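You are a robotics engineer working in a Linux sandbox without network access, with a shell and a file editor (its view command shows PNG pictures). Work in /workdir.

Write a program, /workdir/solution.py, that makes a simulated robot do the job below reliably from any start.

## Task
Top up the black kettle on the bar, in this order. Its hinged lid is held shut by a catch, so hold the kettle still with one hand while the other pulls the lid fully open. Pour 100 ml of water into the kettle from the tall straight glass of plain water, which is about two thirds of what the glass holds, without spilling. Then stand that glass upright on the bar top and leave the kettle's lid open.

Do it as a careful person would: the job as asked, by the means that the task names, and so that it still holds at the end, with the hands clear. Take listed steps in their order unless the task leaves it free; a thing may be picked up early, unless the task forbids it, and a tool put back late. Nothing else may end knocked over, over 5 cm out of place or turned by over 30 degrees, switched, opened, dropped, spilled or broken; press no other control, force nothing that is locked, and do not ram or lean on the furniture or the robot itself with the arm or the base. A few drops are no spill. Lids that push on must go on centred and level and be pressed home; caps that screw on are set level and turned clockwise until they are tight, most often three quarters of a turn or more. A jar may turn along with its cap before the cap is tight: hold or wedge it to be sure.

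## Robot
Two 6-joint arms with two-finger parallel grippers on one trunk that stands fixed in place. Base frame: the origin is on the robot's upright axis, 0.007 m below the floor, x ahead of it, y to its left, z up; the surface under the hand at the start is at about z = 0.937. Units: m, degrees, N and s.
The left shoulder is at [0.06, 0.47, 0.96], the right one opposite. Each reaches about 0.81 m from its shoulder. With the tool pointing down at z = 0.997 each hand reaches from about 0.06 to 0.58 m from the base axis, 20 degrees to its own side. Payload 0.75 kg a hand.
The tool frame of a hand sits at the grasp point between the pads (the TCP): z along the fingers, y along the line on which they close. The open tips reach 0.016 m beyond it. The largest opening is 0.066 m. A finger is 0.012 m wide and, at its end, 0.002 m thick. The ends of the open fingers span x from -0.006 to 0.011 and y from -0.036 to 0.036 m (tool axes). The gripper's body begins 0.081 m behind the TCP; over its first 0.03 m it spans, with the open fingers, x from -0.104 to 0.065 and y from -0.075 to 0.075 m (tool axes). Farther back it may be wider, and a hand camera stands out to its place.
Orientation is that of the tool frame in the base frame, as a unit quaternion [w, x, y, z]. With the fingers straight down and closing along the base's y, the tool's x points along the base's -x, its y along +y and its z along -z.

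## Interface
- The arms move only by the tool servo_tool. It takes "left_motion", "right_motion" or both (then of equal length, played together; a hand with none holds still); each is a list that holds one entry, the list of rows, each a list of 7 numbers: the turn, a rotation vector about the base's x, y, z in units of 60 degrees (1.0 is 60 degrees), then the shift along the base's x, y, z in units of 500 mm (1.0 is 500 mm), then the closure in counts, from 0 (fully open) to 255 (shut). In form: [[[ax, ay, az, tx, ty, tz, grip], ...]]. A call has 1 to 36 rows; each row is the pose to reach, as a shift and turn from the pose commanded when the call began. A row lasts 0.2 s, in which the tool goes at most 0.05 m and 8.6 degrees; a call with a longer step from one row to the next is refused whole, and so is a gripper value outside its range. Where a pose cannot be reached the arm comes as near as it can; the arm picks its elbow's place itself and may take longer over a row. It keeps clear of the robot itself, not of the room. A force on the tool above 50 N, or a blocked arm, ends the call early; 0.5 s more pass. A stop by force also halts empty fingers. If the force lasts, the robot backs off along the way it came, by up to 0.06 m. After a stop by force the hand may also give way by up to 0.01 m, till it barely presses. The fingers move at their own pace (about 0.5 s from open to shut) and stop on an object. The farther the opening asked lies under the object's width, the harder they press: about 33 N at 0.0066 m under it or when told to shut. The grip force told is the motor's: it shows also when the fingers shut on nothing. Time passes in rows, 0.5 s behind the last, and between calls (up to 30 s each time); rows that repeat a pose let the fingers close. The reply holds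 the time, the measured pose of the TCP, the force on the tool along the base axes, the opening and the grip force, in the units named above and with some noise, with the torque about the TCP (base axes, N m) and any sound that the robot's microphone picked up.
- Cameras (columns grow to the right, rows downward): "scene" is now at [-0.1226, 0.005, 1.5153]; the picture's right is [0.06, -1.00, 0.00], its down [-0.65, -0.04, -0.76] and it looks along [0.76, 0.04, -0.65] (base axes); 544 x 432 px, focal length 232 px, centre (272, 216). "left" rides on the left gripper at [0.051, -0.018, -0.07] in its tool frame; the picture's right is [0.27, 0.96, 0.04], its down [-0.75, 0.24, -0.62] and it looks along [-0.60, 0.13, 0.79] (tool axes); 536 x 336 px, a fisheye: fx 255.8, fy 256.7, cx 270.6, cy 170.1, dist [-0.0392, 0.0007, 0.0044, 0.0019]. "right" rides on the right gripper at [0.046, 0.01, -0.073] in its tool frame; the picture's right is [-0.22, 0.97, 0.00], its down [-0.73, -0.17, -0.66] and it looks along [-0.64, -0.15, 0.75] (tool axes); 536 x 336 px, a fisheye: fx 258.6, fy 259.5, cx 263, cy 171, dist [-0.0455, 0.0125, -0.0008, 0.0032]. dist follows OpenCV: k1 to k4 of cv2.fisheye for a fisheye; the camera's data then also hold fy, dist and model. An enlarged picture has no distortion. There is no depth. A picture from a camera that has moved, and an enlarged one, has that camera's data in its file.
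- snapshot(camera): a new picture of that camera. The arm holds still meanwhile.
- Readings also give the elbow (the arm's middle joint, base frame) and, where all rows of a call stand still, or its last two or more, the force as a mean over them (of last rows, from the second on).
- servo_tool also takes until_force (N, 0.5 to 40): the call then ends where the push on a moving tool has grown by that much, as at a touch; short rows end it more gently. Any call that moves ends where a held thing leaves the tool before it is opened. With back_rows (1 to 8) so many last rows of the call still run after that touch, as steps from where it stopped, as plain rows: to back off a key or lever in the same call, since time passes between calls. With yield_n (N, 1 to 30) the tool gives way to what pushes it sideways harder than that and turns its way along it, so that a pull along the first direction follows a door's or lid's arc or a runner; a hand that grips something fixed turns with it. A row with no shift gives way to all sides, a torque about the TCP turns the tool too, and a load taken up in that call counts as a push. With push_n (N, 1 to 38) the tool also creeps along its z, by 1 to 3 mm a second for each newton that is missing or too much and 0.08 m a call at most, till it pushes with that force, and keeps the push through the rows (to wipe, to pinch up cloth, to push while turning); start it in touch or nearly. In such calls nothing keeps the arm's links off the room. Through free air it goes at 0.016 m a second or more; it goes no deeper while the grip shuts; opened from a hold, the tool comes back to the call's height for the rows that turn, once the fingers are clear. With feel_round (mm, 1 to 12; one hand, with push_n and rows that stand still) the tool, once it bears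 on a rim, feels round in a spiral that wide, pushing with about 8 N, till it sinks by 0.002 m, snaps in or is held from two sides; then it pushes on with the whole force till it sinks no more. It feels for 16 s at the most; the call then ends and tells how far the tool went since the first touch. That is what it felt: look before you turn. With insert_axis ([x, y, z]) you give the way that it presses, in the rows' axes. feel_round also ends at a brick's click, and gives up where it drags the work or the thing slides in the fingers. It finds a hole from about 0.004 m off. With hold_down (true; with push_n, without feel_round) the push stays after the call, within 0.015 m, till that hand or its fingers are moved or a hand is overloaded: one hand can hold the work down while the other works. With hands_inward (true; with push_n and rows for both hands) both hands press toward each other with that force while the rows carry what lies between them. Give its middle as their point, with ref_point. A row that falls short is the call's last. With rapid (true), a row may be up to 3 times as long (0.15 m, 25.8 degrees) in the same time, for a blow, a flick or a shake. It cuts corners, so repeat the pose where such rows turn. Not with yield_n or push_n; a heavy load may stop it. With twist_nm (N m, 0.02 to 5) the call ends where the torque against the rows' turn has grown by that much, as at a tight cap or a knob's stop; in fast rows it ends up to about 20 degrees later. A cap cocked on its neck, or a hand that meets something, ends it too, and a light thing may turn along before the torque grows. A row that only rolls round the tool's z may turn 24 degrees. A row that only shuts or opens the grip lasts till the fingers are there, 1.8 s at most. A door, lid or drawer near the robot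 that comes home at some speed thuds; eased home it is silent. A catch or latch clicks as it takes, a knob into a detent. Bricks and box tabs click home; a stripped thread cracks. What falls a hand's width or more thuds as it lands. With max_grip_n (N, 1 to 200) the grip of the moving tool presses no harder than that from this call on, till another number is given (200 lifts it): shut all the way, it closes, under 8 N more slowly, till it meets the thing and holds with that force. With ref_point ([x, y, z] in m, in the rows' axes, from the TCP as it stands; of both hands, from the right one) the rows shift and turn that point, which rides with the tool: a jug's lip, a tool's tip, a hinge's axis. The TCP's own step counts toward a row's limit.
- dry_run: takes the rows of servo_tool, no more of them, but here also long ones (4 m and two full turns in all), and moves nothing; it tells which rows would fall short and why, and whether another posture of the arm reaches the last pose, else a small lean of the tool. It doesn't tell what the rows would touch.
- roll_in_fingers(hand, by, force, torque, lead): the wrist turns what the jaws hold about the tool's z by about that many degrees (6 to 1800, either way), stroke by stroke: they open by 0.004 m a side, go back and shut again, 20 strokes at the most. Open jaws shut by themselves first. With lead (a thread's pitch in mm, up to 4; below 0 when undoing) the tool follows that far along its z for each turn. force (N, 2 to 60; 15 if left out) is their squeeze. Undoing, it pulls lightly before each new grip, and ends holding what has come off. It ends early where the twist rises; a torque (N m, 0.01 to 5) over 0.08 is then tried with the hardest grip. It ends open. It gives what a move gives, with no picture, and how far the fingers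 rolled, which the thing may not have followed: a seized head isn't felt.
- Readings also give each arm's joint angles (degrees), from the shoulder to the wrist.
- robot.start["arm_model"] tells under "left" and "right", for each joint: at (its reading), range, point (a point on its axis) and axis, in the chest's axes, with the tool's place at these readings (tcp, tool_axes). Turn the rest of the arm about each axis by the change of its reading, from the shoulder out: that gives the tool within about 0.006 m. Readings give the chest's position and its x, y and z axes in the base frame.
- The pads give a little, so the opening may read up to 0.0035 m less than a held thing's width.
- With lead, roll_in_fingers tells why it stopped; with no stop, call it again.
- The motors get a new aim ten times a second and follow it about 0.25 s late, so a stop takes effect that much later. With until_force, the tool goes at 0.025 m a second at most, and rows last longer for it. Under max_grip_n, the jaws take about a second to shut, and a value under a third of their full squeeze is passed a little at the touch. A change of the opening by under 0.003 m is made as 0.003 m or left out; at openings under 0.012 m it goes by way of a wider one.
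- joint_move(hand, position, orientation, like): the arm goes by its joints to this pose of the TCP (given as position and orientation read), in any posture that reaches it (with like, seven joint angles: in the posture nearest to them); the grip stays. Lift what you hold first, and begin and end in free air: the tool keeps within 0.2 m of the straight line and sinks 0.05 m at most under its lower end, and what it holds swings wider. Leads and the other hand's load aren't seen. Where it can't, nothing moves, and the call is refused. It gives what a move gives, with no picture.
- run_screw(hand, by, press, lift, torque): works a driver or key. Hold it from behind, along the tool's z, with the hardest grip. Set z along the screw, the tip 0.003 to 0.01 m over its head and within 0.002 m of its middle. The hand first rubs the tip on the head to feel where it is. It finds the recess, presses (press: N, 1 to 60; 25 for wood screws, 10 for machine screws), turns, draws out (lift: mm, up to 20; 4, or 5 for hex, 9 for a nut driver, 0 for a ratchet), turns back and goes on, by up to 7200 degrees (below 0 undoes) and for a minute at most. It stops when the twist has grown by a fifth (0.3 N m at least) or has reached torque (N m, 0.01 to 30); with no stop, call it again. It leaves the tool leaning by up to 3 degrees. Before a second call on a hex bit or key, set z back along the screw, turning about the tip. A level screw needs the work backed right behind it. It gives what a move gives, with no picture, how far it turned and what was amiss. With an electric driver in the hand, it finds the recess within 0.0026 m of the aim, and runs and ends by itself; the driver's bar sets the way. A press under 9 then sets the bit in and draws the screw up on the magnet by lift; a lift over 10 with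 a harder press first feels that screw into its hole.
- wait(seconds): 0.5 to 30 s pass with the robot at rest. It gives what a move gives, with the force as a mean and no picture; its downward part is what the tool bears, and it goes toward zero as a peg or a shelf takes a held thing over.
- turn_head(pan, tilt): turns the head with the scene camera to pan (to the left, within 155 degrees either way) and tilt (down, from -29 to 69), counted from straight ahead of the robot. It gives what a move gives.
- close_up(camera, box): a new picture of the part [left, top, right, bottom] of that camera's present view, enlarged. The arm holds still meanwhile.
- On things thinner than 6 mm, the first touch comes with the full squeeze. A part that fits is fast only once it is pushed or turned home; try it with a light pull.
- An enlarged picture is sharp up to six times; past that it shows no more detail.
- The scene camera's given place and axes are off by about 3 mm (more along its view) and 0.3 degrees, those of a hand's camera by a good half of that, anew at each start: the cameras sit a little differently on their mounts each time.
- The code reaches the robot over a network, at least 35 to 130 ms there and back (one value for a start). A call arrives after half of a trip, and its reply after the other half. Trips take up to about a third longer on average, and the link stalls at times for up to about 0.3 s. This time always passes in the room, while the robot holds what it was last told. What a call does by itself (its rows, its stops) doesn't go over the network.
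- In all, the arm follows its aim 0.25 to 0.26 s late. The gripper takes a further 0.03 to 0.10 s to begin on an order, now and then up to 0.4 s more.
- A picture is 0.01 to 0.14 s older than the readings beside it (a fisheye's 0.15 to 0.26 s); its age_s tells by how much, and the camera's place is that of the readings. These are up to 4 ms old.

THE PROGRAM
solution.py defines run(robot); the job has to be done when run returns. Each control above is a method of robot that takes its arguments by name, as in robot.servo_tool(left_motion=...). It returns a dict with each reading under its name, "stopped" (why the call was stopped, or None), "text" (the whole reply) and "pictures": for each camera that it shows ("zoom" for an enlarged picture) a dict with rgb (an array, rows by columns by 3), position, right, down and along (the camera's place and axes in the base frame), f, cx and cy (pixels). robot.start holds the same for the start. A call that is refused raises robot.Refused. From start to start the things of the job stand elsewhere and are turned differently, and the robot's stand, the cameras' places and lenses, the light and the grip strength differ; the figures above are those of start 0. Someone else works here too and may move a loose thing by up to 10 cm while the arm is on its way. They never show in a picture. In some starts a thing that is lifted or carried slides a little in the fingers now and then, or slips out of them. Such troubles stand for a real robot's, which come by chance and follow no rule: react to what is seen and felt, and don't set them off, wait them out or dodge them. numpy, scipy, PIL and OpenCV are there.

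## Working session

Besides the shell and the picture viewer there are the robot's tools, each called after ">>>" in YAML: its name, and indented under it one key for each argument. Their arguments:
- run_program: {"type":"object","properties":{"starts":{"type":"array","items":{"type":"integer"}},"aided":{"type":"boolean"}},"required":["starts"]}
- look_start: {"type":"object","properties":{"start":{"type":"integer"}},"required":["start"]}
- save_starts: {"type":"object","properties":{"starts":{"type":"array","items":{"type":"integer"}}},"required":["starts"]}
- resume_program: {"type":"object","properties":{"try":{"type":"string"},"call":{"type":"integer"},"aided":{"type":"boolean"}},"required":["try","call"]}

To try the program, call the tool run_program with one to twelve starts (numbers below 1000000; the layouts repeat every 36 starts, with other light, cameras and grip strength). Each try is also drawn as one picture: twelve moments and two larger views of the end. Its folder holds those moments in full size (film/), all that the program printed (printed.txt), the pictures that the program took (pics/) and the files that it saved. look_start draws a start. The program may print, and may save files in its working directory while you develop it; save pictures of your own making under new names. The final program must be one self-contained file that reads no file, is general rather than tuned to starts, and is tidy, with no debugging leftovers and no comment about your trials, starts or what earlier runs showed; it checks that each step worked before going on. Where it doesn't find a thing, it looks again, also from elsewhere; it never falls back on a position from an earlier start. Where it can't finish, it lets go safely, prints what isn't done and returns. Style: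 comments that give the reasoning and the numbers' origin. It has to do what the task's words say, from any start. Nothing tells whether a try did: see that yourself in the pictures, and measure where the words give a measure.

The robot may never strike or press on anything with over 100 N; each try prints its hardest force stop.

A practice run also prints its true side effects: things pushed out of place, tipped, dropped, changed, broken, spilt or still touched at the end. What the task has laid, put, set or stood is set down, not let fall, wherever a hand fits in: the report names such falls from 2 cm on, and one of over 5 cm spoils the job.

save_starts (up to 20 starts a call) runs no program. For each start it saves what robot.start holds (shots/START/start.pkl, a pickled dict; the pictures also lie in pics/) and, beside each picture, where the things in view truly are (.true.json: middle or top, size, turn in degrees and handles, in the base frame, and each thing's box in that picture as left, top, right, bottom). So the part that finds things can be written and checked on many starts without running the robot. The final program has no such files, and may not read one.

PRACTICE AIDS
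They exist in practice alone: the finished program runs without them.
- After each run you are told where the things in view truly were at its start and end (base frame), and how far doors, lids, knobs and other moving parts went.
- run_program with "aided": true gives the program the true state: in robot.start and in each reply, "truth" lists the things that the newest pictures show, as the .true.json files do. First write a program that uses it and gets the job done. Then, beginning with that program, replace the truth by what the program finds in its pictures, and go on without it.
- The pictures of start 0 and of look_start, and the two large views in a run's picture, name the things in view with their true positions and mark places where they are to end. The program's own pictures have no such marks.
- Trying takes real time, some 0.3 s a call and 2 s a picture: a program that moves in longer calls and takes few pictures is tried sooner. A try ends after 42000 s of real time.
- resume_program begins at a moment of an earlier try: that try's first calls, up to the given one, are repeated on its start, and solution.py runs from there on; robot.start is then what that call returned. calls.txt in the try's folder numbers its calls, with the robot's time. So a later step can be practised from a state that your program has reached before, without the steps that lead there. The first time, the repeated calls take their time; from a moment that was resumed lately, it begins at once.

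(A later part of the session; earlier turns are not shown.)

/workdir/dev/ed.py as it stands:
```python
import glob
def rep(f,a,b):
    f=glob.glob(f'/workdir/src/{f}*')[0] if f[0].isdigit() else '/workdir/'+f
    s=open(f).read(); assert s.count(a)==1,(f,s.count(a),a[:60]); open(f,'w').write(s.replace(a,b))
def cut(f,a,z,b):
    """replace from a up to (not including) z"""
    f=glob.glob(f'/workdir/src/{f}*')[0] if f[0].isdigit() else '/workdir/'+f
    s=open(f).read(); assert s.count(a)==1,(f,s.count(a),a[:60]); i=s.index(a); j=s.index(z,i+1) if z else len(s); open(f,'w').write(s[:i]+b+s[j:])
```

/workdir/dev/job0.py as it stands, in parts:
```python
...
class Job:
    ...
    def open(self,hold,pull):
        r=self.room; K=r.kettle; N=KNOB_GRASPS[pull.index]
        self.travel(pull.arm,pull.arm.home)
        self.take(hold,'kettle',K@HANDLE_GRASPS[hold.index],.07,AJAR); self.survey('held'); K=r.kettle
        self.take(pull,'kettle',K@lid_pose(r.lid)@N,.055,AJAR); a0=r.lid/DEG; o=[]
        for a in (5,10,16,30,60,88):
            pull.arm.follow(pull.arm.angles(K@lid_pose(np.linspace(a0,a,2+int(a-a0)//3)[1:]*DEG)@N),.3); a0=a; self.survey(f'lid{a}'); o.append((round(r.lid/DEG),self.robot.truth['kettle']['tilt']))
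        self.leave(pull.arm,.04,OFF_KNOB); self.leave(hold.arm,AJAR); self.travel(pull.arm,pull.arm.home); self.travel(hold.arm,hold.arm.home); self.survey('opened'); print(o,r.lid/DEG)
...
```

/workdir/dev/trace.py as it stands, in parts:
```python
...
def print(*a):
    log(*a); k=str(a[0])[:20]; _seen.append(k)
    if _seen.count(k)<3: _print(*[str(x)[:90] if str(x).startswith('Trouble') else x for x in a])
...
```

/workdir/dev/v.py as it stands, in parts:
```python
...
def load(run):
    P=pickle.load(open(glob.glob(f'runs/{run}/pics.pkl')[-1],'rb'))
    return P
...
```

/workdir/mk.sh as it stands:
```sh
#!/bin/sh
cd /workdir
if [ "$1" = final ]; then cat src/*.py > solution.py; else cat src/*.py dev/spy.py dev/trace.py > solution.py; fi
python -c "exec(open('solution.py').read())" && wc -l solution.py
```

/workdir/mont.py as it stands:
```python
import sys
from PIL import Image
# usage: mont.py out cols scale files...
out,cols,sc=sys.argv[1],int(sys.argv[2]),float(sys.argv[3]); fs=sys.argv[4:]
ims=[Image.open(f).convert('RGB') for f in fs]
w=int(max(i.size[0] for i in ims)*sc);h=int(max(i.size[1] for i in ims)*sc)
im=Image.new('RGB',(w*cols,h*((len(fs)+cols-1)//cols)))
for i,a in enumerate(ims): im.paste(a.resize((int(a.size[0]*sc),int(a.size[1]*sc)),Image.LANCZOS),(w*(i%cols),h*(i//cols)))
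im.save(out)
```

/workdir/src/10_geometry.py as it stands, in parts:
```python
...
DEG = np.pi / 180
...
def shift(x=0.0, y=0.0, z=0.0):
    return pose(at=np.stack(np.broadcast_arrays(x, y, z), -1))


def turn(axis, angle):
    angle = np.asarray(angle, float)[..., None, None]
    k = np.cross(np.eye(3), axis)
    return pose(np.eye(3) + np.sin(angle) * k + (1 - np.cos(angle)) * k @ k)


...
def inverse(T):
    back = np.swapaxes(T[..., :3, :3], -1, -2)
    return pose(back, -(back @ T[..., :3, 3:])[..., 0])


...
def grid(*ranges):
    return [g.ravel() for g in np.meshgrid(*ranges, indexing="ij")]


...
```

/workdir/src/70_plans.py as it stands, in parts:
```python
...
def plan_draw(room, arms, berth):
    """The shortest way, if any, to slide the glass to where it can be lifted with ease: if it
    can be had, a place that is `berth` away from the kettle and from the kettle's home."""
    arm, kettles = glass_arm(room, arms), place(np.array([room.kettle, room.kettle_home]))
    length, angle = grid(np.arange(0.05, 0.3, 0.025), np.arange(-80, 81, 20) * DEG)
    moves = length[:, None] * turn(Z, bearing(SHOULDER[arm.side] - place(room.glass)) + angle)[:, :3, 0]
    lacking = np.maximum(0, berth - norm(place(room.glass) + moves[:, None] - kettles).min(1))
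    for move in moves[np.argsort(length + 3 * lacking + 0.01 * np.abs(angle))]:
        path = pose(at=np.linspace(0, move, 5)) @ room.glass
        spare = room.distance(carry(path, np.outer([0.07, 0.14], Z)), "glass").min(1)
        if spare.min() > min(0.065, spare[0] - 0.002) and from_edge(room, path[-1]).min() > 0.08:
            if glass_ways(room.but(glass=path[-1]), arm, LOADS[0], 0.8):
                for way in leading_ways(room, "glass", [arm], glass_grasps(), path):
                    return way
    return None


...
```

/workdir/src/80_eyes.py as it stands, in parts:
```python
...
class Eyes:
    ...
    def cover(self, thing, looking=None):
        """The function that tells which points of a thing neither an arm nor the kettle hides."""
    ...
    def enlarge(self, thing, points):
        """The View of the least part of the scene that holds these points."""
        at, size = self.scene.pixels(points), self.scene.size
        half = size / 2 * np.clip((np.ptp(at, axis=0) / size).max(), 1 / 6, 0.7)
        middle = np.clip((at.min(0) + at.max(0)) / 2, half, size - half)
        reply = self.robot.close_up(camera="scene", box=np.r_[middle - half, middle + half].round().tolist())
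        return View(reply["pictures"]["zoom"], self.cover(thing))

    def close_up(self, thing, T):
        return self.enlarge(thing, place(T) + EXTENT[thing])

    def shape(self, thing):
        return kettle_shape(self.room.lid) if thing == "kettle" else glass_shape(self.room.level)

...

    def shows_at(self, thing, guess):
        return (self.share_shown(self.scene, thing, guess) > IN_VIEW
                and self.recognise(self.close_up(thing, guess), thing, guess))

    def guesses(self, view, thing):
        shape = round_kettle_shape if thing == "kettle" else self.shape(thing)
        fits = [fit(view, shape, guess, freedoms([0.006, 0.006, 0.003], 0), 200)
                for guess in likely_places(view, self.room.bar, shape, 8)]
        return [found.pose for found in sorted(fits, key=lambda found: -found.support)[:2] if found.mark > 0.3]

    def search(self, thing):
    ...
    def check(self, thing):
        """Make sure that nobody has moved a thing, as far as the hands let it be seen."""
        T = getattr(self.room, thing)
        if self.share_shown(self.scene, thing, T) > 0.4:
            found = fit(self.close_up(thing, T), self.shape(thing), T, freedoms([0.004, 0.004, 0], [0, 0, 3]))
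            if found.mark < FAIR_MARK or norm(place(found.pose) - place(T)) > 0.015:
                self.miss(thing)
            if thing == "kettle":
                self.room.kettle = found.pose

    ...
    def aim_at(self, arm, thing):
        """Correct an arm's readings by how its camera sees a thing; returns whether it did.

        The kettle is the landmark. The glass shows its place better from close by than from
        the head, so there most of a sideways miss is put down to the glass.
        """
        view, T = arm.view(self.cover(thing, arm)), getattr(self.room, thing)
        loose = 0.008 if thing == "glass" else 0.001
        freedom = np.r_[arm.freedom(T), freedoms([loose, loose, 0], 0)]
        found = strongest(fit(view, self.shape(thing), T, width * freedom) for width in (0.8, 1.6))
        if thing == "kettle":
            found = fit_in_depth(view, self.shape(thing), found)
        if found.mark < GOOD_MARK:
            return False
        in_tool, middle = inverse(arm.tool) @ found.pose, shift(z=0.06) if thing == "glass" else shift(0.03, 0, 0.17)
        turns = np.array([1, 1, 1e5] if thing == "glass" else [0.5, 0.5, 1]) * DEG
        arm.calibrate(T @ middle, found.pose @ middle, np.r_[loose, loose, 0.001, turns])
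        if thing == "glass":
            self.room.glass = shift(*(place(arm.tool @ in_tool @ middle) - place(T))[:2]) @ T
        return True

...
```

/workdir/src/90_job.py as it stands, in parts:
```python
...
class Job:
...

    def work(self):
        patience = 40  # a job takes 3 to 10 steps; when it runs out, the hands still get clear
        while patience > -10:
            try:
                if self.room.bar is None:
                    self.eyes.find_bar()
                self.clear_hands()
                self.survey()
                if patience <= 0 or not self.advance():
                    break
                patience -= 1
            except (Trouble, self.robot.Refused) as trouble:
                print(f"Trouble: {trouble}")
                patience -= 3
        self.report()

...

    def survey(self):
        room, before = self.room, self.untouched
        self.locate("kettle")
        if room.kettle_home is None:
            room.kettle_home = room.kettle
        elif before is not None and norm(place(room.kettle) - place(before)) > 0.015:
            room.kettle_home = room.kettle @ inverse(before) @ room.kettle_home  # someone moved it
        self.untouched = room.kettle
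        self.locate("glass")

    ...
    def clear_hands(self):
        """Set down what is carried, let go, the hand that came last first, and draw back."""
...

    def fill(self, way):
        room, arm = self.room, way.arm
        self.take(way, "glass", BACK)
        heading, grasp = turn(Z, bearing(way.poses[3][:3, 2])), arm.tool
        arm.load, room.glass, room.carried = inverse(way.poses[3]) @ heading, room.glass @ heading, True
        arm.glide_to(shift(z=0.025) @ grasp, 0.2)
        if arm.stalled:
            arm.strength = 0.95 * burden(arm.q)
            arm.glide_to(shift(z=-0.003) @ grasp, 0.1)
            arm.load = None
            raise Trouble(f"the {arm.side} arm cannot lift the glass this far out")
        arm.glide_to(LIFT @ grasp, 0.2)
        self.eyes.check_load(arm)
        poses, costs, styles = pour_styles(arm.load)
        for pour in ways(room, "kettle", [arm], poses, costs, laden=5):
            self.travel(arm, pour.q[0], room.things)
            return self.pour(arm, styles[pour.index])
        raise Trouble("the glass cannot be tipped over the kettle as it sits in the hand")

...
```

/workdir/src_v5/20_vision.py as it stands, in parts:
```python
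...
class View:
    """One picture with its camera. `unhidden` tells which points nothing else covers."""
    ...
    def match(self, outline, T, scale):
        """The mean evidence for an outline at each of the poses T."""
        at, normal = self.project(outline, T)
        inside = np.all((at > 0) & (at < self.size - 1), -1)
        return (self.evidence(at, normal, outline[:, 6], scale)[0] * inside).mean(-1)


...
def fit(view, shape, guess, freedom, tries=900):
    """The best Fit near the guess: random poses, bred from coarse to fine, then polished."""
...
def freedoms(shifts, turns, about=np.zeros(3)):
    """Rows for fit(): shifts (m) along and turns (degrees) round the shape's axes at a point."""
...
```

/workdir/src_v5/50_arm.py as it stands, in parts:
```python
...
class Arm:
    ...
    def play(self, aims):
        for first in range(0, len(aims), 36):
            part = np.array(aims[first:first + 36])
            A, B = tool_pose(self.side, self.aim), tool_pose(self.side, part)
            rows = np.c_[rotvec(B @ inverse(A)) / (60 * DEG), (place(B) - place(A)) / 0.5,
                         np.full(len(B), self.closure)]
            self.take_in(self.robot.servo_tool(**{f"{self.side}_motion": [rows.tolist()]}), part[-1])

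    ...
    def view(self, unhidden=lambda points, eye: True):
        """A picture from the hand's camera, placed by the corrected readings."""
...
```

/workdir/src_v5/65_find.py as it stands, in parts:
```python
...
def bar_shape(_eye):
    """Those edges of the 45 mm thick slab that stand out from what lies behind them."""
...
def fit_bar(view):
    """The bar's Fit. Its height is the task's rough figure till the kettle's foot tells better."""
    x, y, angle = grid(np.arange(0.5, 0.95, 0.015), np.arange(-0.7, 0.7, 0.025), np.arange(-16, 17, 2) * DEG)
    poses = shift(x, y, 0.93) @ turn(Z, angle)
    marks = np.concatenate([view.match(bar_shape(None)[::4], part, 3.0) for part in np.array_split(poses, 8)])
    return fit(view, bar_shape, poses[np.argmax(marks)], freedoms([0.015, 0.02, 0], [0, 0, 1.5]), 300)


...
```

```bash
cd /workdir && python - <<'E'
exec(open('dev/ed.py').read())
rep('65','''    x, y, angle = grid(np.arange(0.5, 0.95, 0.015), np.arange(-0.7, 0.7, 0.025), np.arange(-16, 17, 2) * DEG)
    poses = shift(x, y, 0.93) @ turn(Z, angle)
    marks = np.concatenate([view.match(bar_shape(None)[::4], part, 3.0) for part in np.array_split(poses, 8)])
''','''    x, y, angle = grid(np.arange(0.5, 0.95, 0.015), np.arange(-0.7, 0.7, 0.025), np.arange(-16, 17, 2))
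    poses, outline = shift(x, y, 0.93) @ turn(Z, angle * DEG), bar_shape(None)[::4]
    marks = np.concatenate([view.match(outline, part, 3.0) for part in np.array_split(poses, 8)])
''')
rep('80','''        reply = self.robot.close_up(camera="scene", box=np.r_[middle - half, middle + half].round().tolist())
        return View(reply["pictures"]["zoom"], self.cover(thing))
''','''        part = np.r_[middle - half, middle + half].round().tolist()
        return View(self.robot.close_up(camera="scene", box=part)["pictures"]["zoom"], self.cover(thing))
''')
rep('80','''        return [found.pose for found in sorted(fits, key=lambda found: -found.support)[:2] if found.mark > 0.3]
''','''        fits.sort(key=lambda found: -found.support)
        return [found.pose for found in fits[:2] if found.mark > 0.3]
''')
rep('80','''            found = fit(self.close_up(thing, T), self.shape(thing), T, freedoms([0.004, 0.004, 0], [0, 0, 3]))
''','''            freedom = freedoms([0.004, 0.004, 0], [0, 0, 3])
            found = fit(self.close_up(thing, T), self.shape(thing), T, freedom)
''')
rep('80','''        in_tool, middle = inverse(arm.tool) @ found.pose, shift(z=0.06) if thing == "glass" else shift(0.03, 0, 0.17)
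''','''        in_tool = inverse(arm.tool) @ found.pose
        middle = shift(z=0.06) if thing == "glass" else shift(0.03, 0, 0.17)  # of what the camera sees
''')
rep('80','''    def shows_at(self, thing, guess):
''','''    def shows_at(self, thing, guess):
        """Whether the head's camera recognises the thing near the guess."""
''')
rep('80','''    def guesses(self, view, thing):
''','''    def guesses(self, view, thing):
        """Up to two places on the bar where a picture may show the thing."""
''')
rep('90','''    def work(self):
''','''    def work(self):
        """Go on till no step is due or patience runs out, and say what has come of it."""
''')
rep('90','''    def survey(self):
''','''    def survey(self):
        """Find kettle and glass. The kettle's home is where it first stood or someone else put it."""
''')
rep('90','''room.kettle_home  # someone moved it
''','''room.kettle_home
''')
rep('90','''    def fill(self, way):
''','''    def fill(self, way):
        """Take the glass, lift it, bring it beside the kettle and pour; clear_hands() stands it back."""
''')
E
./mk.sh final; cp -r src src_v6
```

```text
1883 solution.py
```

>>> run_program:
  starts: [200,201,202,203,204,205]

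```text
start 200: the program ran to its end; ended at 1708 s after 748 calls; force stops 0; side effects: none; picture: runs/064_start200/film.png
truly, at the start (base frame, m): kettle middle [0.475, 0.007, 1.023], turned 40.0 degrees; kettle lid middle [0.453, -0.01, 1.124], turned to -0.0 degrees (shut 0.0, open 82.0); tall glass middle [0.611, 0.198, 1.0], turned -82.0 degrees; light switch rocker middle [0.479, -0.701, 1.288], turned to 7.0 degrees (shut -7.0, open 7.0)
truly, at the end (base frame, m): kettle middle [0.471, 0.012, 1.023], turned 42.0 degrees; kettle lid middle [0.487, 0.027, 1.181], turned to 81.8 degrees (shut 0.0, open 82.0); tall glass middle [0.612, 0.199, 1.0], turned -80.0 degrees; bar top top [0.681, 0.044, 0.925], turned -95.0 degrees; light switch rocker middle [0.479, -0.701, 1.288], turned to 7.0 degrees (shut -7.0, open 7.0)
truly, parts that move: kettle lid turns from 0 (shut) to 82 (open) degrees: -0 at the start, -0 to 82 on the way, 81.8 at the end; light switch rocker turns from -7 (shut) to 7 (open) degrees: 7 at the start, 7 to 7 on the way, 7 at the end; top left bar cupboard drawer slides from 0 (shut) to 455 (open) mm: 0 at the start, 0 to 0 on the way, 0 at the end; right bar cupboard drawer slides from 0 (shut) to 455 (open) mm: 0 at the start, 0 to 0 on the way, 0 at the end; kettle switch turns from 0 (shut) to 14 (open) degrees: -0 at the start, -0 to -0 on the way, 0 at the end; gift box lid turns from 0 (shut) to 170 (open) degrees: -0 at the start, -0 to -0 on the way, -0 at the end; second left bar cupboard drawer slides from 0 (shut) to 455 (open) mm: 0 at the start, 0 to 0 on the way, 0 at the end; atomiser button slides from 0 (shut) to 4 (open) mm: -0 at the start, -0 to -0 on the way, -0 at the end
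Done: about 106 ml poured.

start 201: the program ran to its end; ended at 528 s after 242 calls; force stops 0; side effects: none; picture: runs/064_start201/film.png
truly, at the start (base frame, m): kettle middle [0.421, -0.021, 1.035], turned -106.0 degrees; kettle lid middle [0.429, 0.006, 1.136], turned to -0.0 degrees (shut 0.0, open 82.0); tall glass middle [0.514, 0.281, 1.012], turned 73.0 degrees; top left bar cupboard drawer middle [0.514, 0.357, 0.784], slid to 0.0 (shut 0.0, open 0.455)
truly, at the end (base frame, m): kettle middle [0.42, -0.019, 1.035], turned -105.0 degrees; kettle lid middle [0.415, -0.041, 1.193], turned to 81.9 degrees (shut 0.0, open 82.0); tall glass middle [0.5, 0.282, 1.012], turned 57.0 degrees; bar top top [0.649, 0.061, 0.937], turned -88.0 degrees
truly, parts that move: kettle lid turns from 0 (shut) to 82 (open) degrees: -0 at the start, -0 to 82 on the way, 81.9 at the end; top left bar cupboard drawer slides from 0 (shut) to 455 (open) mm: 0 at the start, 0 to 0 on the way, 0 at the end; kettle switch turns from 0 (shut) to 14 (open) degrees: -0 at the start, -0 to -0 on the way, 0 at the end; right bar cupboard drawer slides from 0 (shut) to 455 (open) mm: 0 at the start, 0 to 0 on the way, 0 at the end; second left bar cupboard drawer slides from 0 (shut) to 455 (open) mm: 0 at the start, 0 to 0 on the way, 0 at the end
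Trouble: the glass has slid by 68 mm in the fingers
Done: about 105 ml poured.

start 202: the program ran to its end; ended at 1376 s after 532 calls; force stops 0; side effects: highball tipped; spilled 148 ml or g; highball was dropped, not set down; something was spilt; picture: runs/064_start202/film.png
truly, at the start (base frame, m): kettle middle [0.519, -0.524, 1.026], turned 93.0 degrees; kettle lid middle [0.52, -0.552, 1.127], turned to -0.0 degrees (shut 0.0, open 82.0); tall glass middle [0.706, -0.3, 1.003], turned 133.0 degrees; bar top top [0.642, -0.464, 0.928], turned -95.0 degrees; kettle switch middle [0.614, -0.495, 0.95], turned to -0.0 degrees (shut 0.0, open 14.0)
truly, at the end (base frame, m): kettle middle [0.512, -0.503, 1.026], turned 93.0 degrees; kettle lid middle [0.51, -0.482, 1.184], turned to 81.9 degrees (shut 0.0, open 82.0); tall glass middle [0.696, -0.284, 0.959], turned 104.0 degrees; bar top top [0.642, -0.464, 0.928], turned -95.0 degrees; kettle switch middle [0.607, -0.474, 0.95], turned to 0.0 degrees (shut 0.0, open 14.0)
truly, parts that move: kettle lid turns from 0 (shut) to 82 (open) degrees: -0 at the start, -0 to 82 on the way, 81.9 at the end; kettle switch turns from 0 (shut) to 14 (open) degrees: -0 at the start, -0 to -0 on the way, 0 at the end; top left bar cupboard drawer slides from 0 (shut) to 455 (open) mm: 0 at the start, 0 to 0 on the way, 0 at the end; second left bar cupboard drawer slides from 0 (shut) to 455 (open) mm: 0 at the start, 0 to 0 on the way, 0 at the end; right bar cupboard drawer slides from 0 (shut) to 455 (open) mm: 0 at the start, 0 to 0 on the way, 0 at the end; atomiser button slides from 0 (shut) to 4 (open) mm: -0 at the start, -0 to -0 on the way, -0 at the end
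Trouble: stopped (right hand): the held thing left the tool; the commanded pose is now the measured one
Trouble: the glass is not to be seen
Trouble: the glass is not to be seen
Trouble: the glass is not to be seen
Trouble: the glass is not to be seen
Trouble: the glass is not to be seen
Trouble: the glass is not to be seen
Trouble: the glass is not to be seen
Trouble: the glass is not to be seen
Trouble: the glass is not to be seen
Trouble: the hands cannot bring the kettle to where it is needed
Trouble: the hands cannot bring the kettle to where it is needed
Trouble: the glass is not to be seen
Trouble: the glass is not to be seen
Trouble: the glass is not to be seen
Trouble: the glass is not to be seen
Not done: 0 ml are poured, not 100; the glass is not seen to stand on the bar.

start 203: the program ran to its end; ended at 623 s after 275 calls; force stops 0; side effects: none; picture: runs/064_start203/film.png
truly, at the start (base frame, m): kettle middle [0.444, -0.064, 1.029], turned -163.0 degrees; kettle lid middle [0.471, -0.056, 1.13], turned to -0.0 degrees (shut 0.0, open 82.0); tall glass middle [0.695, 0.133, 1.006], turned 50.0 degrees
truly, at the end (base frame, m): kettle middle [0.442, -0.059, 1.029], turned -160.0 degrees; kettle lid middle [0.421, -0.067, 1.187], turned to 81.9 degrees (shut 0.0, open 82.0); tall glass middle [0.628, 0.167, 1.006], turned 50.0 degrees; bar top top [0.694, -0.125, 0.931], turned -93.0 degrees
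truly, parts that move: kettle lid turns from 0 (shut) to 82 (open) degrees: -0 at the start, -0 to 82 on the way, 81.9 at the end; kettle switch turns from 0 (shut) to 14 (open) degrees: -0 at the start, -0 to -0 on the way, 0 at the end; right bar cupboard drawer slides from 0 (shut) to 455 (open) mm: 0 at the start, 0 to 0 on the way, 0 at the end; top left bar cupboard drawer slides from 0 (shut) to 455 (open) mm: 0 at the start, 0 to 0 on the way, 0 at the end; gift box lid turns from 0 (shut) to 170 (open) degrees: -0 at the start, -0 to -0 on the way, -0 at the end; second left bar cupboard drawer slides from 0 (shut) to 455 (open) mm: 0 at the start, 0 to 0 on the way, 0 at the end
Done: about 106 ml poured.

start 204: the program ran to its end; ended at 788 s after 338 calls; force stops 0; side effects: none; picture: runs/064_start204/film.png
truly, at the start (base frame, m): kettle middle [0.436, -0.07, 1.033], turned 174.0 degrees; kettle lid middle [0.464, -0.073, 1.134], turned to -0.0 degrees (shut 0.0, open 82.0); tall glass middle [0.59, -0.056, 1.01], turned 146.0 degrees; right bar cupboard drawer middle [0.531, -0.4, 0.782], slid to 0.0 (shut 0.0, open 0.455)
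truly, at the end (base frame, m): kettle middle [0.426, -0.079, 1.033], turned 169.0 degrees; kettle lid middle [0.404, -0.075, 1.191], turned to 81.9 degrees (shut 0.0, open 82.0); tall glass middle [0.612, -0.23, 1.01], turned 147.0 degrees; bar top top [0.67, -0.106, 0.935], turned -92.0 degrees
truly, parts that move: kettle lid turns from 0 (shut) to 82 (open) degrees: -0 at the start, -0 to 82 on the way, 81.9 at the end; right bar cupboard drawer slides from 0 (shut) to 455 (open) mm: 0 at the start, 0 to 0 on the way, 0 at the end; kettle switch turns from 0 (shut) to 14 (open) degrees: -0 at the start, -0 to -0 on the way, 0 at the end; top left bar cupboard drawer slides from 0 (shut) to 455 (open) mm: 0 at the start, 0 to 0 on the way, 0 at the end; gift box lid turns from 0 (shut) to 170 (open) degrees: -0 at the start, -0 to -0 on the way, -0 at the end; second left bar cupboard drawer slides from 0 (shut) to 455 (open) mm: 0 at the start, 0 to 0 on the way, 0 at the end
Trouble: the lid's catch does not give
Done: about 102 ml poured.

start 205: the program ran to its end; ended at 581 s after 255 calls; force stops 0; side effects: none; picture: runs/064_start205/film.png
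truly, at the start (base frame, m): kettle middle [0.502, -0.105, 1.026], turned -148.0 degrees; kettle lid middle [0.526, -0.09, 1.127], turned to -0.0 degrees (shut 0.0, open 82.0); tall glass middle [0.522, 0.111, 1.003], turned 34.0 degrees; light switch rocker middle [0.524, -0.784, 1.291], turned to 7.0 degrees (shut -7.0, open 7.0)
truly, at the end (base frame, m): kettle middle [0.503, -0.109, 1.026], turned -147.0 degrees; kettle lid middle [0.485, -0.121, 1.184], turned to 81.9 degrees (shut 0.0, open 82.0); tall glass middle [0.522, 0.114, 1.003], turned 39.0 degrees; bar top top [0.701, -0.033, 0.928], turned -93.0 degrees
truly, parts that move: kettle lid turns from 0 (shut) to 82 (open) degrees: -0 at the start, -0 to 82 on the way, 81.9 at the end; light switch rocker turns from -7 (shut) to 7 (open) degrees: 7 at the start, 7 to 7 on the way, 7 at the end; kettle switch turns from 0 (shut) to 14 (open) degrees: -0 at the start, -0 to -0 on the way, 0 at the end; right bar cupboard drawer slides from 0 (shut) to 455 (open) mm: 0 at the start, 0 to 0 on the way, 0 at the end; top left bar cupboard drawer slides from 0 (shut) to 455 (open) mm: 0 at the start, 0 to 0 on the way, 0 at the end; gift box lid turns from 0 (shut) to 170 (open) degrees: -0 at the start, -0 to -0 on the way, -0 at the end; second left bar cupboard drawer slides from 0 (shut) to 455 (open) mm: 0 at the start, 0 to 0 on the way, 0 at the end
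Done: about 101 ml poured.
```

```bash
cd /workdir; ls runs/064_start202 runs/064_start202/pics | head -20; grep -n -i "stop\|left the" runs/064_start202/calls.txt | head; awk '{print $4}' runs/064_start202/calls.txt | cut -c1-2 | sed 's/se/./;s/cl/Z/;s/sn/S/;s/wa/w/;s/jo/j/' | tr -d '\n' | fold -w 100; echo; awk '{print $4}' runs/064_start200/calls.txt | cut -c1-2 | sed 's/se/./;s/cl/Z/;s/sn/S/;s/wa/w/;s/jo/j/' | tr -d '\n' | fold -w 100; ls runs/064_start202/pics | grep -v json | grep -v zoom | tr '\n' ' '
```

```text
runs/064_start202:
calls.txt
film
film.png
pics
printed.txt
solution.py

runs/064_start202/pics:
000_left.json
000_left.png
000_right.json
000_right.png
000_scene.json
000_scene.png
004_zoom.json
004_zoom.png
005_zoom.json
005_zoom.png
006_zoom.json
..ZZZZ.Z.ZZwS.ZwS.........Z.Z.Z.Z.Z.Z.....ZZ..j.Z.ZZwS.ZwS......Z.ZZwS.ZwS............Z.......j.....
ZZ.Z..j.ZZwS.ZwS.......Z.Z.Z.Z.Z..Z....j.ZZ.Z.Z.ZwS.wS.............ZZ.Z.Z.ZwS.wS......wS.j..j..j.j.Z
ZZZZZZj..wSwSZZ...wSwSZZ.ZZZZZZ..wSwSZZ...wSwSZ.ZZZZZZ..wSwSZZ...wSwSZZ.ZZZZZZZ..wSwSZZ...wSwSZ.ZZZZ
ZZ..wSwSZZ...wSwSZ.ZZZZZZ..wSwSZZ...wSwSZZ.ZZZZZZ..wSwSZZ...wSwSZZ.ZZZZZ..wSwSZZ...wSwSZ.ZZZZZ..wSwS
ZZ...wSwSZ.ZZZZZZ..wSwSZZ..ZZZZZZ..wSwSZ..ZZZZZ..wSwSZZ...wSwSZ.ZZZZ..wSwSZZ...wSwSZZ.ZZZZZ..wSwSZ..
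.wSwSZZ.ZZZZZZZ..wSwSZZ...wSwSZ.
..ZZZZ.Z.j.Z.ZZwS.ZwS.......Z.Z.Z.Z.Z.Z.....j.ZZ.Z.ZZwS.ZwS......Z.ZZwS.wS..................Z.......
....ZZ.Z.j.ZZwS.ZwS........Z.Z.Z.Z....j.ZZ.ZZj.ZZwS.ZwS......Z.Z.Z.....Z....j.ZZ.j.Z.Z.ZZwS.ZwS.....
.....Z.Z.Z.Z.Z.Z.Z.....j..ZZ.Z.ZZwS.ZwS......Z.Z..Z.Z.Z.....ZZ.Z.ZZwS.ZwS......Z.Z....ZZ.Z.ZZwS.ZwS.
.......Z.ZZwS.wS............Z............ZZ.Z.j.ZZwS.ZwS.........Z.Z.Z.Z..Z....j.ZZ.Zj.Z.ZZwS.ZwS...
..Z.Z....Z....j.ZZ.Z.Z.ZZwS.wS......wS.Z..wwSZ.wS.w.wwSZ.wS.w.wwS..wS.........ZZ.Z.Z.ZZwS.ZwS.....Z.
Z.Z.Z....ZZ.Z.j.Z.ZZwS.ZwS...........Z.Z.Z.Z....j.ZZ.Z.j.ZZwS.ZwS.........Z.Z.Z.Z...Z....j.ZZ..Z.ZZw
S.ZwS.........Z.Z..Z.....ZZ.Z.ZZwS.ZwS........Z.ZZwS.ZwS.............Z...........ZZ.Z.j.ZZwS.ZwS....
.Z.Z.Z.Z..Z....j.ZZ.ZZ.ZZwS.ZwS.....Z....Z....ZZ000_left.png 000_right.png 000_scene.png 017_right.png 022_right.png 070_left.png 075_left.png 090_right.png 094_right.png 140_right.png 144_right.png 183_right.png 186_right.png 211_right.png 214_right.png 223_right.png 249_left.png 251_left.png 258_right.png 261_right.png 275_left.png 277_left.png 284_right.png 287_right.png 299_left.png 302_left.png 309_right.png 311_right.png 326_left.png 328_left.png 336_right.png 338_right.png 351_left.png 353_left.png 360_right.png 362_right.png 375_left.png 377_left.png 384_right.png 387_right.png 400_left.png 402_left.png 410_right.png 412_right.png 424_left.png 426_left.png 434_right.png 436_right.png 448_left.png 450_left.png 457_right.png 459_right.png 472_left.png 474_left.png 489_left.png 491_left.png 504_left.png 506_left.png 513_right.png 515_right.png 526_left.png 528_left.png 535_right.png 537_right.png 550_left.png 552_left.png 558_right.png 560_right.png 574_left.png 576_left.png 584_right.png 586_right.png 
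```

View /workdir/runs/064_start202/film.png

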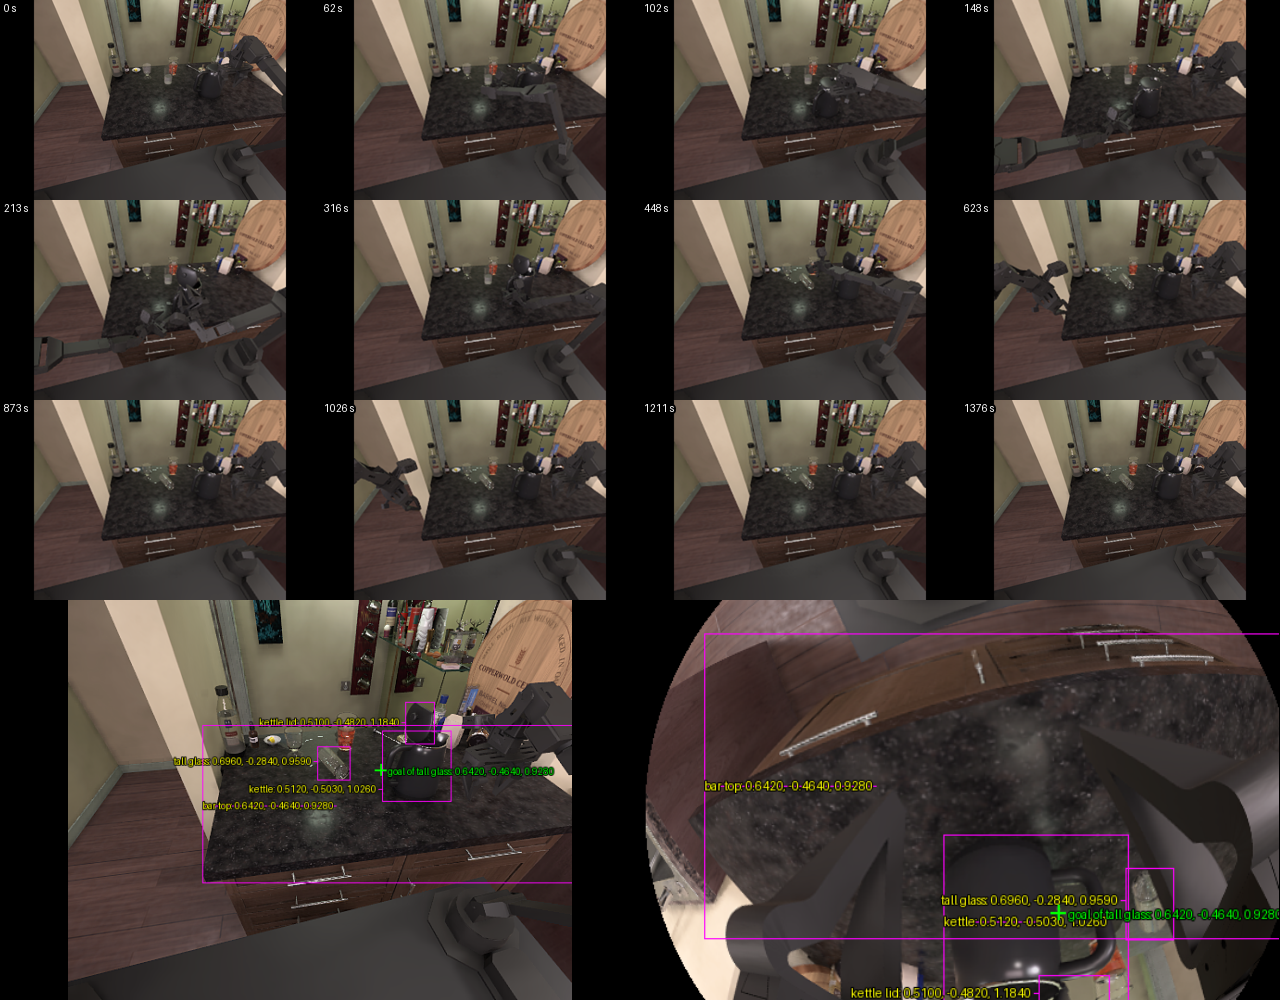

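```bash
cd /workdir && sed -n 168,200p runs/064_start202/calls.txt | tr '\n' ';' | sed 's/servo_tool/./g'; cd runs/064_start202/pics; ls | grep -v json | awk -F_ '$1>175&&$1<250' | tr '\n' ' '; python /workdir/mont.py /workdir/pics/a.png 2 1 214_right.png 223_right.png $(ls 2[0-1]*_zoom.png | tail -1) $(ls 2[3-4]*_zoom.png | sed -n 2p)
```

```text
168 396.2 s close_up;169 402.9 s close_up;170 405.4 s .;171 405.6 s close_up;172 413.5 s .;173 413.6 s close_up;174 416.1 s .;175 416.3 s close_up;176 418.1 s wait;177 418.2 s snapshot;178 420.5 s .;179 421.7 s wait;180 421.8 s snapshot;181 423.4 s .;182 424.4 s .;183 426.4 s .;184 427.6 s .;185 430.2 s .;186 431.3 s .;187 432.4 s wait;188 432.5 s snapshot;189 445.3 s .;190 446.6 s joint_move;191 448.0 s .;192 450.4 s .;193 451.3 s joint_move;194 459.1 s .;195 461.7 s .;196 465.8 s joint_move;197 470.5 s .;198 471.8 s joint_move;199 477.2 s .;200 477.4 s close_up;176_zoom.png 179_zoom.png 181_zoom.png 183_right.png 186_right.png 201_zoom.png 202_zoom.png 205_zoom.png 207_zoom.png 209_zoom.png 211_right.png 214_right.png 223_right.png 237_zoom.png 238_zoom.png 239_zoom.png 240_zoom.png 241_zoom.png 242_zoom.png 243_zoom.png 249_left.png 
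```

View /workdir/pics/a.png

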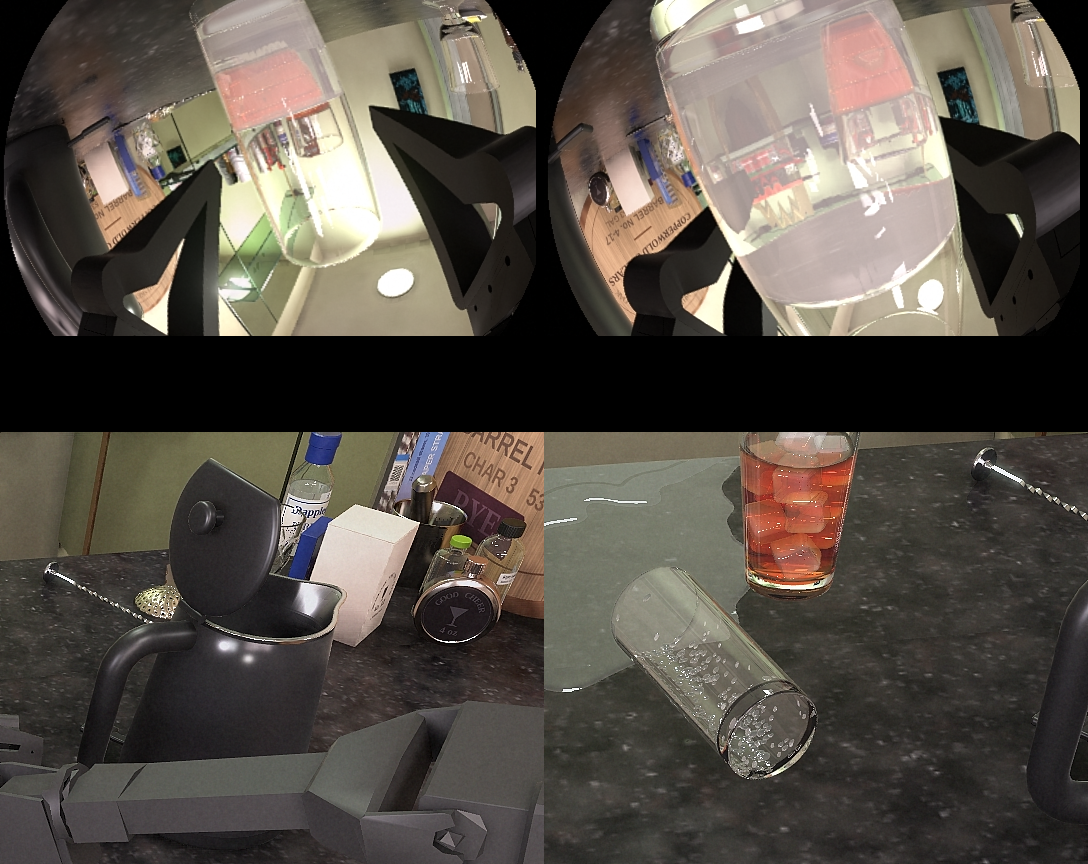

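```bash
cd /workdir && for r in $(grep -l "has slid\|left the tool\|not to be seen in the hand" runs/0[2-6]*/log.txt); do echo "== $r"; grep -B6 "has slid\|left the tool\|not to be seen in the hand" $r | grep "gauge\|FILL\|POUR\|Trouble\|TIPPED" | sed 's/\[0\.[0-9., ]*\] [0-9-]* //' | cut -c1-125; done 2>&1 | tail -70; cat dev/spy.py
```

```text
== runs/026_start1/log.txt
Trouble: stopped in row 19 (right hand): the held thing left the tool; the commanded pose is now the measured one
== runs/029_start30/log.txt
Trouble: stopped in row 2 (right hand): the held thing left the tool; the commanded pose is now the measured one
== runs/037_start30/log.txt
P40 gauge slip [-8.1 -1.4 -56.7] [-0.6 7.5 -0.0] tilt 7.1/8 [4 3 2] burden 0.84
Trouble: the glass has slid by 57 mm in the fingers
== runs/038_start115/log.txt
P28 gauge slip [-2.6 0.7 -0.1] [-0.3 -2.5 -0.0] tilt 2.5/2 [0 -1 4] burden 0.84
POUR [330 80] 0.042
P29 gauge slip [-4.8 -0.4 -71.0] [-0.7 -10.6 0.0] tilt 20.0/20 [-1 1 5] burden 0.87
Trouble: the glass has slid by 71 mm in the fingers
== runs/038_start118/log.txt
P23 gauge slip [-9.0 0.7 -0.7] [0.1 -8.0 -0.0] tilt 18.7/18 [-28 -0 78] burden 0.90
P25 gauge slip [-7.0 0.9 -14.6] [0.4 -8.7 -0.0] tilt 52.2/52 [-49 -21 48] burden 0.92
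Trouble: the glass has slid by 16 mm in the fingers
== runs/038_start121/log.txt
P28 gauge slip [-2.6 1.8 -56.5] [1.0 -0.6 -0.0] tilt 2.7/3 [-9 -4 5] burden 0.86
Trouble: the glass has slid by 57 mm in the fingers
P35 gauge slip [-0.2 1.3 -29.9] [-1.1 -0.3 -0.0] tilt 0.8/1 [-8 -3 7] burden 0.86
Trouble: the glass has slid by 30 mm in the fingers
== runs/039_start124/log.txt
P56 gauge slip [-5.0 -0.3 -0.0] [0.0 -0.6 0.0] tilt 20.1/16 [-20 -25 76] burden 0.91
P58 gauge slip [27.6 0.2 -71.6] [-0.3 -24.4 0.0] tilt 45.1/43 [-3 -13 3] burden 0.93
Trouble: the glass has slid by 78 mm in the fingers
== runs/039_start129/log.txt
P22 gauge slip [-1.7 0.1 -27.6] [0.6 0.5 -0.0] tilt 0.5/1 [-5 2 5] burden 0.84
Trouble: the glass has slid by 28 mm in the fingers
== runs/040_start127/log.txt
P21 gauge slip [-1.6 -0.1 -15.5] [-0.1 2.2 -0.0] tilt 1.8/1 [-0 1 1] burden 0.84
Trouble: the glass has slid by 16 mm in the fingers
== runs/041_start137/log.txt
P40 gauge slip [0.3 0.5 -20.6] [-0.1 2.2 -0.0] tilt 2.7/1 [-5 -0 0] burden 0.88
Trouble: the glass has slid by 21 mm in the fingers
== runs/042_start159/log.txt
P39 gauge slip [-2.4 -1.0 -31.4] [0.8 2.4 -0.0] tilt 2.9/1 [-8 -2 8] burden 0.84
Trouble: the glass has slid by 32 mm in the fingers
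== runs/042_start168/log.txt
P37 gauge slip [0.5 -3.0 -0.0] [-0.3 -0.5 -0.0] tilt 0.3/1 [-1 7 -6] burden 0.89
POUR [40 -60] 0.032
P38 gauge slip [-1.1 1.0 -73.0] [0.9 0.8 -0.0] tilt 19.9/21 [2 1 -4] burden 0.85
Trouble: the glass has slid by 73 mm in the fingers
== runs/049_start122/log.txt
== runs/054_start147/log.txt
P56 gauge slip [-0.1 0.3 -0.0] [0.2 -0.4 0.0] tilt 0.5/1 [-5 1 1] burden 0.84
POUR [290 80] 0.042
P57 gauge slip [-12.8 0.0 -7.7] [-0.5 1.1 0.0] tilt 20.1/20 [-3 1 2] burden 0.98
Trouble: the glass has slid by 15 mm in the fingers
import pickle as _pk
_print=print
def log(*a):
    with np.printoptions(precision=4,suppress=True,linewidth=250), open('log.txt','a') as f: _print(*a,file=f)
def fm(a,k=1): return '['+' '.join(f'{x:.{k}f}' for x in np.ravel(a))+']'
class Spy:
    def __init__(s,r):
        s.r=r; s.start=r.start; s.Refused=r.Refused; s.n=0; s.truth={}; s.last={}; s.all=[]; s.note('start',{},r.start)
    def note(s,name,kw,r):
        s.last.update({k:v for k,v in r.items() if k.startswith(('left_','right_'))})
        for t in r.get('truth',[]): s.truth[t['name']]=t
        s.all.append((name,{k:v for k,v in r.items() if k!='pictures'},dict(s.truth),dict(s.last)))
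        if name in('servo_tool','joint_move'):
            h=kw.get('hand') or ('left' if 'left_motion' in kw else 'right')
            x={k:v for k,v in r.items() if not k.startswith(('left_','right_','chest','head','left joints','right joints')) and 'mean' not in k and k not in('time','text','pictures','truth','stopped')}
            log(f"  #{s.n} {h[0]} t{r['time']}",fm(r[h+'_position'],3),'F',fm(r[h+'_contact_force'],0),'gap',r[h+'_finger_gap'],r[h+'_finger_force'],(r['stopped'] or '')[:90],{k:v for k,v in x.items() if k!='stops so far'} or '')
    def __getattr__(s,name):
        def f(**kw):
            s.n+=1; r=getattr(s.r,name)(**kw); s.note(name,kw,r); return r
        return f
    def K(s):
        k=s.truth['kettle']; return shift(*k['centre'][:2],k['foot_top_z'][0])@turn(Z,k['yaw']*DEG)@shift(-0.0305)
    def G(s):
        k=s.truth['tall glass']; return shift(*k['centre'][:2],k['foot_top_z'][0])
    def zoom(s,P,z=4,tag=''):
        p=s.start['pictures']['scene'] if not hasattr(s,'_sc') or callable(s._sc) else s._sc
        u=View(p).pixels(np.array(P)); w=np.array([272,216])/z; u=np.clip(u,w,[544,432]-w)
        r=s.close_up(camera='scene',box=[int(round(x)) for x in (*(u-w),*(u+w))]); s.tell(tag); return r['pictures']['zoom']
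    def tell(s,tag=''):
        if 'kettle' not in s.truth: return
        k=s.truth['kettle']; g=s.truth.get('tall glass',{})
        log('TRUTH',tag,'K',k['centre'],k['yaw'],k['tilt'],'lid',s.truth['kettle lid']['now'],'G',g.get('centre'),g.get('tilt'))
    def save(s): _pk.dump(s.all,open('log.pkl','wb'))
```

```bash
cd /workdir && cat src/10_geometry.py > solution.py && cat >> solution.py <<'E'
def run(robot):
    s=robot.start; R=Rotation.from_quat(np.roll(s['right_orientation'],-1)).as_matrix()
    print(s['text'][:200]); print(s['right_position'],R.round(2).tolist(),s['right_finger_gap'],s['right_joint angles'],s['right_contact_force'])
    r=robot.close_up(camera='scene',box=[190,100,350,227]); print([(t['centre'],t['tilt']) for t in r['truth'] if t['name']=='tall glass'])
E
python - <<'E'
import json
d=json.load(open('/workdir/runs/064_start202/pics/223_right.json')); print(d)
E
```

```text
{'position': [0.5824, -0.2823, 1.0064], 'right': [0.4041, 0.8567, 0.3208], 'down': [-0.4232, -0.1358, 0.8958], 'along': [0.811, -0.4978, 0.3075], 'f': 273.8, 'cx': 276.2, 'cy': 176.9, 'fy': 274.8, 'dist': [-0.0998, 0.0077, 0.0001, 0.0014], 'model': 'fisheye', 'age_s': 0.237}
```

>>> resume_program:
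  try: "064_start202"
  call: 189
  aided: true

```text
start 202: the program ran to its end; ended at 445 s after 1 calls; force stops 0; side effects: highball is still touched; picture: runs/065_start202/film.png
truly, at the start (base frame, m): kettle middle [0.519, -0.524, 1.026], turned 93.0 degrees; kettle lid middle [0.52, -0.552, 1.127], turned to -0.0 degrees (shut 0.0, open 82.0); tall glass middle [0.706, -0.3, 1.003], turned 133.0 degrees; bar top top [0.642, -0.464, 0.928], turned -95.0 degrees; kettle switch middle [0.614, -0.495, 0.95], turned to -0.0 degrees (shut 0.0, open 14.0)
truly, at the end (base frame, m): kettle middle [0.512, -0.503, 1.026], turned 93.0 degrees; kettle lid middle [0.51, -0.482, 1.184], turned to 81.9 degrees (shut 0.0, open 82.0); tall glass middle [0.594, -0.3, 1.099], turned 171.0 degrees; bar top top [0.642, -0.464, 0.928], turned -95.0 degrees; kettle switch middle [0.607, -0.474, 0.95], turned to 0.0 degrees (shut 0.0, open 14.0); mixing glass middle [0.84, -0.382, 1.003], turned -36.0 degrees; footed glass middle [0.835, -0.157, 0.986], turned -131.0 degrees; top left bar cupboard drawer middle [0.543, -0.154, 0.776], slid to 0.0 (shut 0.0, open 0.455); bar spoon middle [0.837, -0.624, 0.936], turned -155.0 degrees; small white dish middle [0.97, -0.077, 0.938], turned -95.0 degrees; lemon peel middle [0.969, -0.069, 0.945]
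truly, parts that move: kettle lid turns from 0 (shut) to 82 (open) degrees: -0 at the start, -0 to 82 on the way, 81.9 at the end; kettle switch turns from 0 (shut) to 14 (open) degrees: -0 at the start, -0 to -0 on the way, 0 at the end; top left bar cupboard drawer slides from 0 (shut) to 455 (open) mm: 0 at the start, 0 to 0 on the way, 0 at the end; second left bar cupboard drawer slides from 0 (shut) to 455 (open) mm: 0 at the start, 0 to 0 on the way, 0 at the end; right bar cupboard drawer slides from 0 (shut) to 455 (open) mm: 0 at the start, 0 to 0 on the way, 0 at the end
time: 445.3
left_position: [0.2134, 0.4722, 1.1619]
left_orientation: [-0.003, -0.007, 1.0, -0.002]
left_contact_force: [9.0, -1.9, 7.8]
left_ft_torque: [0.04, -0.34, 0.02]
left_finger_gap: 0.0661
lef
[0.6165, -0.2905, 1.0811] [[-0.4, -0.33, 0.86], [-0.23, 0.94, 0.26], [-0.89, -0.1, -0.45]] 0.0542 [18.4, 10.8, 0.0, 93.2, -7.1, 12.7, 1.4] [22.2, 8.3, -2.0]
[([0.594, -0.3, 1.099], 8)]
```

>>> resume_program:
  try: "064_start202"
  call: 190
  aided: true

```text
start 202: the program ran to its end; ended at 447 s after 1 calls; force stops 0; side effects: none; picture: runs/066_start202/film.png
truly, at the start (base frame, m): kettle middle [0.519, -0.524, 1.026], turned 93.0 degrees; kettle lid middle [0.52, -0.552, 1.127], turned to -0.0 degrees (shut 0.0, open 82.0); tall glass middle [0.706, -0.3, 1.003], turned 133.0 degrees; bar top top [0.642, -0.464, 0.928], turned -95.0 degrees; kettle switch middle [0.614, -0.495, 0.95], turned to -0.0 degrees (shut 0.0, open 14.0)
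truly, at the end (base frame, m): kettle middle [0.512, -0.503, 1.026], turned 93.0 degrees; kettle lid middle [0.51, -0.482, 1.184], turned to 81.9 degrees (shut 0.0, open 82.0); tall glass middle [0.594, -0.309, 1.003], turned 169.0 degrees; bar top top [0.642, -0.464, 0.928], turned -95.0 degrees; kettle switch middle [0.607, -0.474, 0.95], turned to 0.0 degrees (shut 0.0, open 14.0); mixing glass middle [0.84, -0.382, 1.003], turned -36.0 degrees; footed glass middle [0.835, -0.157, 0.986], turned -131.0 degrees; top left bar cupboard drawer middle [0.543, -0.154, 0.776], slid to 0.0 (shut 0.0, open 0.455)
truly, parts that move: kettle lid turns from 0 (shut) to 82 (open) degrees: -0 at the start, -0 to 81.9 on the way, 81.9 at the end; kettle switch turns from 0 (shut) to 14 (open) degrees: -0 at the start, -0 to -0 on the way, 0 at the end; top left bar cupboard drawer slides from 0 (shut) to 455 (open) mm: 0 at the start, 0 to 0 on the way, 0 at the end
time: 447.3
left_position: [0.2134, 0.4722, 1.162]
left_orientation: [-0.003, -0.007, 1.0, -0.002]
left_contact_force: [0.1, -2.5, -0.8]
left_ft_torque: [0.12, 0.02, 0.09]
left_finger_gap: 0.0661
left
[0.6303, -0.2747, 1.1733] [[0.01, -0.34, 0.94], [-0.1, 0.94, 0.34], [-0.99, -0.1, -0.03]] 0.0 [18.5, 9.9, 0.0, 92.8, -6.5, -10.9, 0.6] [17.9, 7.6, 2.3]
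[([0.594, -0.309, 1.003], 0)]
```

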